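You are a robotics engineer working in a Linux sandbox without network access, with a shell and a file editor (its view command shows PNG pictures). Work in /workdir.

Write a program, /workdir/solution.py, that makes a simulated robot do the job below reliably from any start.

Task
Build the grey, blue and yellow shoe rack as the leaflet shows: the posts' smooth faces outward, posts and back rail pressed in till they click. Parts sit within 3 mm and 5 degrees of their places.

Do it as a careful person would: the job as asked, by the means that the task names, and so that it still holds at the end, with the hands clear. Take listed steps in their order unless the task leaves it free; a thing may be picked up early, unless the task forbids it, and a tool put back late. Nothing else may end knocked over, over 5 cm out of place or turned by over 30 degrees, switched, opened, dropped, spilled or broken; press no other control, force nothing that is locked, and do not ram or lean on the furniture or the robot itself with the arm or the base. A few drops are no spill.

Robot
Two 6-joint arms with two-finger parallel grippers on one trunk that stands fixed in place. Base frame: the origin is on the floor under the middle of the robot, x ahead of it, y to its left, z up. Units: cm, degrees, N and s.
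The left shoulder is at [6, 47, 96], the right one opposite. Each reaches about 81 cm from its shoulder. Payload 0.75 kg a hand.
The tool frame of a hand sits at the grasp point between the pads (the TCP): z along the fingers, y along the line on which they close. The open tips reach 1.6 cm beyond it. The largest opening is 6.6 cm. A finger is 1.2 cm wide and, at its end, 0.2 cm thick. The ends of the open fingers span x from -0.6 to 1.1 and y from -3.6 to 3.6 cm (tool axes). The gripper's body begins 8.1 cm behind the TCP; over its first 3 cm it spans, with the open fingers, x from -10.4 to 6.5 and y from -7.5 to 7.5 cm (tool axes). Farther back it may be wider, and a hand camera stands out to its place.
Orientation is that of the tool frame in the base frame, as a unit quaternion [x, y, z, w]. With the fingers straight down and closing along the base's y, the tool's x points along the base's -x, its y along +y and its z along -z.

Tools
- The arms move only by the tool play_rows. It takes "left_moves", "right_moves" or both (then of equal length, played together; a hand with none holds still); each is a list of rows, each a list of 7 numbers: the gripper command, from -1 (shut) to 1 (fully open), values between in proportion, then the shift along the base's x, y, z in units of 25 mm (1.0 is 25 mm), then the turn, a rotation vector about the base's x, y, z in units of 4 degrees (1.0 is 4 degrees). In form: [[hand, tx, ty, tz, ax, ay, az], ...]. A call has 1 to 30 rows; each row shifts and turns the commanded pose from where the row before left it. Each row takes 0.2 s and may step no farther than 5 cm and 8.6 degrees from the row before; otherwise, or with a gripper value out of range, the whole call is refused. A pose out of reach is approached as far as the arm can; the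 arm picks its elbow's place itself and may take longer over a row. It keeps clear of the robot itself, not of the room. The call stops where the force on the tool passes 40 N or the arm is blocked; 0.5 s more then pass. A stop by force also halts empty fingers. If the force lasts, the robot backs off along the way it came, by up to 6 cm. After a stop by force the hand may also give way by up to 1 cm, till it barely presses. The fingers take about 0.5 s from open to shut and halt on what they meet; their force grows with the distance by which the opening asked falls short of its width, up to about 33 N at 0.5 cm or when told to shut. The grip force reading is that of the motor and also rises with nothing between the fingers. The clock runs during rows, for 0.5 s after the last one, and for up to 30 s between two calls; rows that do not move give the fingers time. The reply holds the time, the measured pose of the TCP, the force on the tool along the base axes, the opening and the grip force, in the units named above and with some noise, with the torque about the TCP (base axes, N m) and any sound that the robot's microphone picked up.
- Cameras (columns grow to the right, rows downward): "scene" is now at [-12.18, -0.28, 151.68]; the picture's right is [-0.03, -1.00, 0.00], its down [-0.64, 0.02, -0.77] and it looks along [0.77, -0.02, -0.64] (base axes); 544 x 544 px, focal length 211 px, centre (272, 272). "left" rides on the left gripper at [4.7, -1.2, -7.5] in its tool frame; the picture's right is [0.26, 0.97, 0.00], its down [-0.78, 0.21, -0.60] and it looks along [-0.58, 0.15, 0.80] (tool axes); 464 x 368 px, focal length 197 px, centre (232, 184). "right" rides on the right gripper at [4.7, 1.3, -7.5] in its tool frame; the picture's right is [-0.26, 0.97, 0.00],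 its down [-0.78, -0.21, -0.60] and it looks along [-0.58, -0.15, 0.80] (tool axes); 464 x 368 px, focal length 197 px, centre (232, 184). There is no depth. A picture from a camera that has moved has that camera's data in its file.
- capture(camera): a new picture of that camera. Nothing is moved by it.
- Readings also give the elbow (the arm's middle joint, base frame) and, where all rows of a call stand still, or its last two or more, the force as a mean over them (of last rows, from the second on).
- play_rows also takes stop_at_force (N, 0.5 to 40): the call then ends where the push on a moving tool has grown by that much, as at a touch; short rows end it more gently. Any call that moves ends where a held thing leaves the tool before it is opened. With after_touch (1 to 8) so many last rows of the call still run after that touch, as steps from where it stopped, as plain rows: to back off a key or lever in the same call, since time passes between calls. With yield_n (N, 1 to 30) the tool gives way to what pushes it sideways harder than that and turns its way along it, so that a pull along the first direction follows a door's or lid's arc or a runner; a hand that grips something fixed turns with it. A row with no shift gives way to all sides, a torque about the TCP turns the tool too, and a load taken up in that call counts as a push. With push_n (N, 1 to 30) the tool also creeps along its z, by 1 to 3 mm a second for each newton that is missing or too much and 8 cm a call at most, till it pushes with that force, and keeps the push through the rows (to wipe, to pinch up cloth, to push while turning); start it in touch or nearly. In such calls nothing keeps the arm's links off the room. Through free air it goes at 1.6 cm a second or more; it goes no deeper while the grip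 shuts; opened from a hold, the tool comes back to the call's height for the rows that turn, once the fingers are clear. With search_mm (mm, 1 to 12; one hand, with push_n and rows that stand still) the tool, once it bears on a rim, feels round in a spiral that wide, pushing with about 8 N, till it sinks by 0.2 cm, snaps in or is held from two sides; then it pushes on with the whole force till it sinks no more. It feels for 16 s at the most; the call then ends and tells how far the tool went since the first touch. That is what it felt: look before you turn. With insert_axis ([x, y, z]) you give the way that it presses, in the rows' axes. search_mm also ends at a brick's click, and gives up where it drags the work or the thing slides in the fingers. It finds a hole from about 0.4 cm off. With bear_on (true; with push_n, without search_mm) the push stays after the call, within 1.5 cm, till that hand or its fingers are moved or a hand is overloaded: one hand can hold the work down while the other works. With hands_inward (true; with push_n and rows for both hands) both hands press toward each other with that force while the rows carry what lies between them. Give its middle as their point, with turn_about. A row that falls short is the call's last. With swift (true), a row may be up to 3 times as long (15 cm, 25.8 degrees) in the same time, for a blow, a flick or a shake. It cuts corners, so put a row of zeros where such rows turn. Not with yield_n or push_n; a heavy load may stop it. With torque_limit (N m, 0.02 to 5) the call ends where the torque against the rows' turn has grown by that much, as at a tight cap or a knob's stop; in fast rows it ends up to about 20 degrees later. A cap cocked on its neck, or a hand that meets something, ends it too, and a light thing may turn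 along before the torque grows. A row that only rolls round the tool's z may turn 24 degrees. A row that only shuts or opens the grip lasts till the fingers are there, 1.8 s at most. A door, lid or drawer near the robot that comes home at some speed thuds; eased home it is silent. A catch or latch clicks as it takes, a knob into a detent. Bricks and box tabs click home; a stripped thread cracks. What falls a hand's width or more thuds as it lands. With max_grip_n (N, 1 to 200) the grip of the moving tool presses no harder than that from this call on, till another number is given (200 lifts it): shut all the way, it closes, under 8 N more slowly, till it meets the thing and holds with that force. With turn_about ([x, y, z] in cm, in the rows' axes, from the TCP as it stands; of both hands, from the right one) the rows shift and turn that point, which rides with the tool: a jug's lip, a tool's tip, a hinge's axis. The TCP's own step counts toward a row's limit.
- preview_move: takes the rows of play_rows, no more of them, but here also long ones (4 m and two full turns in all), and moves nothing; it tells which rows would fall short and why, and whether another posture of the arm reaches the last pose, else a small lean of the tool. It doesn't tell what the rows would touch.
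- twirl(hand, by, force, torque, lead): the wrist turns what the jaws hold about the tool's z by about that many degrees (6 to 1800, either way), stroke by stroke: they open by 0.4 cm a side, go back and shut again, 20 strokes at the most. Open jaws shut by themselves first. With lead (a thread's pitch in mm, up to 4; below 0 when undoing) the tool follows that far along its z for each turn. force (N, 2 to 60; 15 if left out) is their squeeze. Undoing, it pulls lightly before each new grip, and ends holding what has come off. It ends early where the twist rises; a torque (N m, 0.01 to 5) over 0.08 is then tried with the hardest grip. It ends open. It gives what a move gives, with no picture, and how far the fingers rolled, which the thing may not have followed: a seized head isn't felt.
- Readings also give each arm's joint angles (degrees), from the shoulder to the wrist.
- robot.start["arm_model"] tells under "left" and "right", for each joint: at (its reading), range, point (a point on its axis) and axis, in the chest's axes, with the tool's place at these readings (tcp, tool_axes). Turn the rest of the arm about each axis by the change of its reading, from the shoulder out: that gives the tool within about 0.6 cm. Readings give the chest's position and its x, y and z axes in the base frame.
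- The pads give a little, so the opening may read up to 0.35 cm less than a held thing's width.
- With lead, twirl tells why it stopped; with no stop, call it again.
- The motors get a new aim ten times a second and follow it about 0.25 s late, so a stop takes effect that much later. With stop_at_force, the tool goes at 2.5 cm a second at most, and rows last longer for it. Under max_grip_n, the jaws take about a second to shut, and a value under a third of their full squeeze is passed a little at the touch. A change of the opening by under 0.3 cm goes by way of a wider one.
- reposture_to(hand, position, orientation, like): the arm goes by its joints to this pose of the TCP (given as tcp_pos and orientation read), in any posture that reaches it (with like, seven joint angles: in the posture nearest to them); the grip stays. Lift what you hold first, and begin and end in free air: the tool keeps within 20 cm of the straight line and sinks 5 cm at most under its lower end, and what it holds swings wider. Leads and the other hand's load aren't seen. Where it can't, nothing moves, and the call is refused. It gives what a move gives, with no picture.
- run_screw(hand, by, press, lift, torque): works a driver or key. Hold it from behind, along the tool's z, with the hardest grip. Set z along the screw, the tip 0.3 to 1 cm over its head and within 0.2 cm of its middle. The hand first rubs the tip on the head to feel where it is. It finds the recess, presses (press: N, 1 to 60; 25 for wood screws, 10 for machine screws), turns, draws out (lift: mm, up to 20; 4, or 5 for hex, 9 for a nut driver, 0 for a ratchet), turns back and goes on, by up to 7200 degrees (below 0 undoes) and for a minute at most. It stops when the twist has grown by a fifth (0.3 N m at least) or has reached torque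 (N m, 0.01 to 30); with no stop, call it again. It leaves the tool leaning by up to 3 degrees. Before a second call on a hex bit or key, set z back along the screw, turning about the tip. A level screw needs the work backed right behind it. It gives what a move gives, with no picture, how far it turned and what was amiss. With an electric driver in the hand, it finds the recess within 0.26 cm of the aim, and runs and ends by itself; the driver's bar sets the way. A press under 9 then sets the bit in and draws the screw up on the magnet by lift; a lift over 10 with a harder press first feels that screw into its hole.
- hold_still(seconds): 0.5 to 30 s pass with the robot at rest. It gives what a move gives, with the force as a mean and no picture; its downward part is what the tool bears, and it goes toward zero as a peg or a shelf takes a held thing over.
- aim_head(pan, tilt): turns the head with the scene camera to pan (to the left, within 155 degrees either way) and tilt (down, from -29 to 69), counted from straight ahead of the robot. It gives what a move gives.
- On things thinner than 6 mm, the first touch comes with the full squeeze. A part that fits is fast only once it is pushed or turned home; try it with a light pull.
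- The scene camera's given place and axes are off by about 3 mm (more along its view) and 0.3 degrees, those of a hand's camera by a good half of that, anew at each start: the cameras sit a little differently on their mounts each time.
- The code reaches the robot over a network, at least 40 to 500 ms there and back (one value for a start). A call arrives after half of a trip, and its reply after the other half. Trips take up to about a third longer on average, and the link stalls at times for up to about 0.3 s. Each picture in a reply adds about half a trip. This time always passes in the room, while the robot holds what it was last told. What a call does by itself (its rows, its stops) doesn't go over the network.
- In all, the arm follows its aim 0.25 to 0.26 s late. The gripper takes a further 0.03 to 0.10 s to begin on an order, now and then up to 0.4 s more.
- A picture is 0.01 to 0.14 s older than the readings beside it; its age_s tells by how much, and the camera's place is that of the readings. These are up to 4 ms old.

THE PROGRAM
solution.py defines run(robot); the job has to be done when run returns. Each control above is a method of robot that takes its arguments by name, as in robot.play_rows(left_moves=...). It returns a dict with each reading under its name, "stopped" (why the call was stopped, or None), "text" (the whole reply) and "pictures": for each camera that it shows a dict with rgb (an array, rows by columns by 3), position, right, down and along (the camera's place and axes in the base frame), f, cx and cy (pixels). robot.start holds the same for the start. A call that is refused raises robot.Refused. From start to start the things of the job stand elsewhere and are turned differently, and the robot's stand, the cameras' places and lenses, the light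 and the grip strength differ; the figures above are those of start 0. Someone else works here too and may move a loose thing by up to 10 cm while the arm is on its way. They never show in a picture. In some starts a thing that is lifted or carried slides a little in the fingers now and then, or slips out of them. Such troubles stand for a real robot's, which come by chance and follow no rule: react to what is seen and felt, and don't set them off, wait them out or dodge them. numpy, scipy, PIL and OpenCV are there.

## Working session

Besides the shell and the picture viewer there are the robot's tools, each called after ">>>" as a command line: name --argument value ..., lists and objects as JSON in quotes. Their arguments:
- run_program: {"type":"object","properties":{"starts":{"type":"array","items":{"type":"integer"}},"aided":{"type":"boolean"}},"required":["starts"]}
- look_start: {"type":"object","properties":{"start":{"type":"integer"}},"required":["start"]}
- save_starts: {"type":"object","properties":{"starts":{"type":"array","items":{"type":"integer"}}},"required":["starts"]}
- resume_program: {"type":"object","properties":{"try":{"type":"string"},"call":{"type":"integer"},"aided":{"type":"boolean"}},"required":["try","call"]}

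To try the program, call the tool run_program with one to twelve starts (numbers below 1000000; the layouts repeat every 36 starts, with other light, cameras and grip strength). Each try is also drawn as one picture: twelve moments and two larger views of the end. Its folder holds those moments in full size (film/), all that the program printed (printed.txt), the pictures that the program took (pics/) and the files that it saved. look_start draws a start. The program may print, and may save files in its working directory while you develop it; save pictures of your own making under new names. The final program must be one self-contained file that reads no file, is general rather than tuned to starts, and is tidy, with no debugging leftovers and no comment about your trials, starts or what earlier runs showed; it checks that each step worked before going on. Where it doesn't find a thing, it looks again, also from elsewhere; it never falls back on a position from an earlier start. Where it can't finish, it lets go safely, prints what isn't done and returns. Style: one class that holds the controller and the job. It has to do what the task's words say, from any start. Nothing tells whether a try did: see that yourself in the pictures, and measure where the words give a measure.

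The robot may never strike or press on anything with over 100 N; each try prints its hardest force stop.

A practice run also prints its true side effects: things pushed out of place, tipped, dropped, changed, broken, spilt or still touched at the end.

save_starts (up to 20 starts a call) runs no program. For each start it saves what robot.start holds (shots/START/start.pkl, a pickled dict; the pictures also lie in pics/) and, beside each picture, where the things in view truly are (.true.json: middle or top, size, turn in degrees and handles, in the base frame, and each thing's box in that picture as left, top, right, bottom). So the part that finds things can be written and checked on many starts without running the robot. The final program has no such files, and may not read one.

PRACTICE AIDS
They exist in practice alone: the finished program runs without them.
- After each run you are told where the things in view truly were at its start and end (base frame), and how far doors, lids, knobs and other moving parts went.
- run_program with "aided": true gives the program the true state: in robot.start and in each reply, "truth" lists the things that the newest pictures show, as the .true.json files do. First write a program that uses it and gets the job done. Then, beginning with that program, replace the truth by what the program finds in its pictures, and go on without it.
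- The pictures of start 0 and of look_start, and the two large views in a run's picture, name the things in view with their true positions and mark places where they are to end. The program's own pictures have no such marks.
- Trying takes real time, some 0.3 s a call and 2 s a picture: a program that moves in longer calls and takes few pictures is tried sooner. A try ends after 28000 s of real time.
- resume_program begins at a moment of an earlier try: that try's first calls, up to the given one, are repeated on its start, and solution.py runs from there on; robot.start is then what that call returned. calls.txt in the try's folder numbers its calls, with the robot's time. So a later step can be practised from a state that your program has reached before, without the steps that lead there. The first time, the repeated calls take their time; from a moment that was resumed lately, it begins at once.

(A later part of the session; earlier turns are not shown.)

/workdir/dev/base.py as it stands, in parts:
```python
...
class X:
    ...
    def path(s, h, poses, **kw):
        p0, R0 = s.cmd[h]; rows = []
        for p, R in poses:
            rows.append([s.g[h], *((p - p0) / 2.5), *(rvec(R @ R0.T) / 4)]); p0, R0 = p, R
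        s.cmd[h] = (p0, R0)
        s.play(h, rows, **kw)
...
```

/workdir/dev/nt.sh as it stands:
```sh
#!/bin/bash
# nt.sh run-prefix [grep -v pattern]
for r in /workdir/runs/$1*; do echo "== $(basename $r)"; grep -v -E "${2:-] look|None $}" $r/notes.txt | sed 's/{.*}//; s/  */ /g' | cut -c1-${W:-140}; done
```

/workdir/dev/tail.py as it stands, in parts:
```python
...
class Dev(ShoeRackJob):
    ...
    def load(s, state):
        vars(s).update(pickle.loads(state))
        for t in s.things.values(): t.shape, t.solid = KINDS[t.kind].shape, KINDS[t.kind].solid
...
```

```bash
cd /workdir; dev/nt.sh 023 | grep -E "==|turned|stroke" | cut -c1-200; W=200 dev/nt.sh 022 | grep " m1" | head -12; python3 - <<'E'
import json,glob,os
for d in sorted(glob.glob('/workdir/shots/*'),key=lambda d:int(os.path.basename(d))):
    n=int(os.path.basename(d))
    if n>35: continue
    f=glob.glob(d+'/pics/*scene*.true.json')[0]; T=json.load(open(f)); T=T if isinstance(T,list) else T.get('things',T)
    b=[t for t in T if t['name']=='rack parts board'][0]; g=[t for t in T if t['name']=='grey rack shelf'][0]
    print(n,[round(x) for x in b['centre'][:2]],b['yaw'],[round(g['centre'][i]-b['centre'][i],1) for i in (0,1)],g['yaw'],end=' | ')
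E
```

```text
== 023_start3
[32] stroke 3 0 None [(array([1.78, 0.31, 0.19]), array([ 8.1, -4.6, 6.6])), (array([-0.1 , -0.33, 0.5 ]), array([-7.6, -4.9, 5.9]))] [array
[36] turned 23.761545046843082 [-0.6 -0.28 -0. ] [([44.4, -10.2, 75.7], 108.0)]
[47] stroke 6 0 None [(array([2.72, 0.61, 0.15]), array([ 8.4, -2.9, 7.8])), (array([ 0.06, -0.18, 0.49]), array([-10.1, -3.7, 8.3]))] [arra
[51] turned 29.052697275965556 [ 0.27 0.35 -0. ] [([45.6, -9.9, 75.7], 137.0)]
[62] stroke 3 3 None [(array([2.28, 0.57, 0.2 ]), array([ 8.2, -4.7, 6. ])), (array([-0.17, -0. , 0.49]), array([-8.4, -4.8, 7.1]))] [array(
[66] turned 23.222308234230184 [-1.09 0.79 -0. ] [([44.2, -9.5, 75.7], 160.0)]
[77] stroke None 0 stopped in row 6 (right hand): the force on the tool passed its limit at 40 N (the readings are from after the stop); the
[81] turned 0.9949321450105231 [-0.32 1.15 0. ] [([44.9, -9.1, 75.7], 161.0)]
== 023_start33
[33] stroke 3 0 None [(array([1.34, 0.46, 0.48]), array([ 6. , -0.3, 5.6])), (array([-0.39, 0.32, 0.29]), array([-12.9, -10.6, 6.7]))] [arra
[37] turned 25.15619259101777 [-1.11 0.4 0. ] [([47.5, 9.4, 75.7], -66.0)]
[48] stroke 6 0 None [(array([1.7 , 0.44, 0.46]), array([8.9, 0.5, 8. ])), (array([-0.56, 0.7 , 0.31]), array([-13.4, -12.4, 9.3]))] [array(
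[52] turned 24.347235122026092 [-0.25 0.22 -0. ] [([48.2, 10.0, 75.7], -41.0)]
[63] stroke 3 3 None [(array([1.27, 0.47, 0.49]), array([ 8.7, -2. , 6.3])), (array([-0.21, 0.36, 0.36]), array([-12. , -11.2, 5.5]))] [arra
[67] turned 16.612561044354578 [-1.25 0.61 -0. ] [([47.1, 10.4, 75.7], -25.0)]
[78] stroke None 0 None [(array([1.42, 0.74, 0.46]), array([7.6, 0.6, 8.2])), (array([-0.32, 0.86, 0.34]), array([-13.5, -10.9, 13.3]))] [ar
[82] turned 34.72223830702191 [ 0.86 0.92 -0. ] [([49.2, 10.8, 75.7], 10.0)]
[229] m1 [ 0. -0.] 0.2 [1.4 1.4 1.5 1.5] -> [-0.1 -0. ] 0.4 [ 0. 0.1 -0. 0. ] rack [0.1 0.3] 
[254] m1 [-0.2 -0.2] -0.5 [1.7 1.5 1.7 1.5] -> [-0. 0.1] -0.1 [0.1 0.1 0. 0.1] rack [-0.2 -0.1] 
[279] m1 [ 0.2 -0.3] -0.2 [1.7 1.5 1.7 1.6] -> [-0. 0.1] 0.2 [0.1 0.1 0.1 0.1] rack [-0.1 0.4] 
[305] m1 [-0.2 -0.2] -0.2 [1.8 1.5 1.8 1.5] -> [-0.1 -0. ] 0.3 [0.1 0.1 0.1 0.1] rack [-0.1 0.1] 
[330] m1 [ 0.2 -0.2] 0.8 [1.3 1.2 1.2 1.2] -> [-0. 0.] 0.1 [0.1 0.1 0.1 0.1] rack [0.2 0.3] 
[357] m1 [0.3 0.1] 0.2 [1.6 1.5 1.7 1.6] -> [-0. 0.1] -0.0 [0.1 0.1 0.1 0.1] rack [-0.1 0.3] 
[384] m1 [ 0.2 -0.3] -0.2 [1.5 1.3 1.7 1.6] -> [ 0.1 -0.2] -0.5 [1.2 1.3 1.5 1.6] rack [ 0. -0.] 
0 [53, -2] -90.0 [-5.5, 3.0] -99.0 | 1 [50, 3] -90.0 [-3.0, 5.0] 91.0 | 2 [50, -4] -91.0 [0.5, -0.1] -91.0 | 3 [45, -12] -89.0 [-0.1, 1.5] 84.0 | 4 [51, 4] -91.0 [1.5, 2.4] -86.0 | 5 [46, 3] -90.0 [0.0, 1.9] -85.0 | 7 [46, -7] -90.0 [0.5, 0.0] -90.0 | 8 [46, -1] -91.0 [0.8, 3.4] -87.0 | 9 [48, -6] -91.0 [-6.9, -0.7] 178.0 | 10 [50, -7] -90.0 [1.1, 4.2] 91.0 | 11 [51, 10] -90.0 [6.9, 5.6] -177.0 | 12 [47, 0] -88.0 [1.2, 4.0] -173.0 | 13 [45, -9] -90.0 [-5.2, -2.5] -91.0 | 14 [48, 0] -88.0 [-4.6, 2.2] 12.0 | 15 [50, -6] -91.0 [2.6, 3.4] -94.0 | 16 [52, -1] -90.0 [0.5, 0.0] -90.0 | 17 [44, 9] -90.0 [-4.0, 5.0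] -176.0 | 19 [50, -7] -90.0 [1.3, 1.9] 171.0 | 20 [47, -9] -92.0 [-6.0, 1.0] 91.0 | 21 [46, -2] -90.0 [6.8, 0.0] -5.0 | 22 [48, -12] -88.0 [-1.5, 2.7] 92.0 | 23 [46, -12] -90.0 [8.5, 2.6] 92.0 | 24 [46, -6] -89.0 [-4.2, 4.4] -170.0 | 25 [53, -6] -87.0 [0.5, 0.0] -87.0 | 26 [52, -6] -89.0 [4.9, 4.0] -169.0 | 27 [47, -6] -87.0 [0.5, 0.1] -87.0 | 28 [46, -7] -90.0 [2.8, 3.9] 8.0 | 29 [48, -1] -92.0 [1.7, 3.5] 101.0 | 30 [48, -10] -89.0 [-6.5, 1.2] 90.0 | 31 [45, -10] -90.0 [-5.6, 1.9] 88.0 | 32 [53, -4] -90.0 [0.0, 4.2] 95.0 | 33 [48, 9] -91.0 [0.5, 0.0] -91.0 | 34 [44, 5] -92.0 [0.5, 0.0] -92.0 | 35 [56, -2] -90.0 [-3.4, 2.3] 110.0 | 
```

>>> look_start --start 11

```text
time_s: 0.0
left_tcp_pos: [31.48, 34.6, 109.01]
left_orientation: [0.0, 1.0, 0.003, -0.009]
left_ft_force: [0.1, -0.6, -0.9]
left_wrist_torque: [0.04, 0.02, 0.01]
left_width: 6.61
left_gripper_force: 0.1
left_joint angles: [25.9, -13.4, 0.0, 98.8, 0.0, 95.7, 25.9]
left_elbow: [5.05, 47.59, 126.43]
right_tcp_pos: [34.86, -5.04, 101.12]
right_orientation: [-0.003, 1.0, -0.011, -0.007]
right_ft_force: [0.6, -0.7, -0.8]
right_wrist_torque: [-0.01, -0.01, -0.01]
right_width: 6.62
right_gripper_force: 0.1
right_joint angles: [55.5, 33.7, 0.0, 49.7, 0.0, 98.0, 55.1]
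right_elbow: [18.31, -29.09, 117.6]
chest position: [0.0, 0.02, 96.01]
chest axes: [[1.0, 0.0, 0.0], [0.0, 1.0, 0.0], [0.0, 0.0, 1.0]]
head pan, tilt: [8.9, 42.4]
pictures: runs/027_start11/pics/000_scene.png, runs/027_start11/pics/000_right.png, runs/027_start11/pics/000_left.png
```

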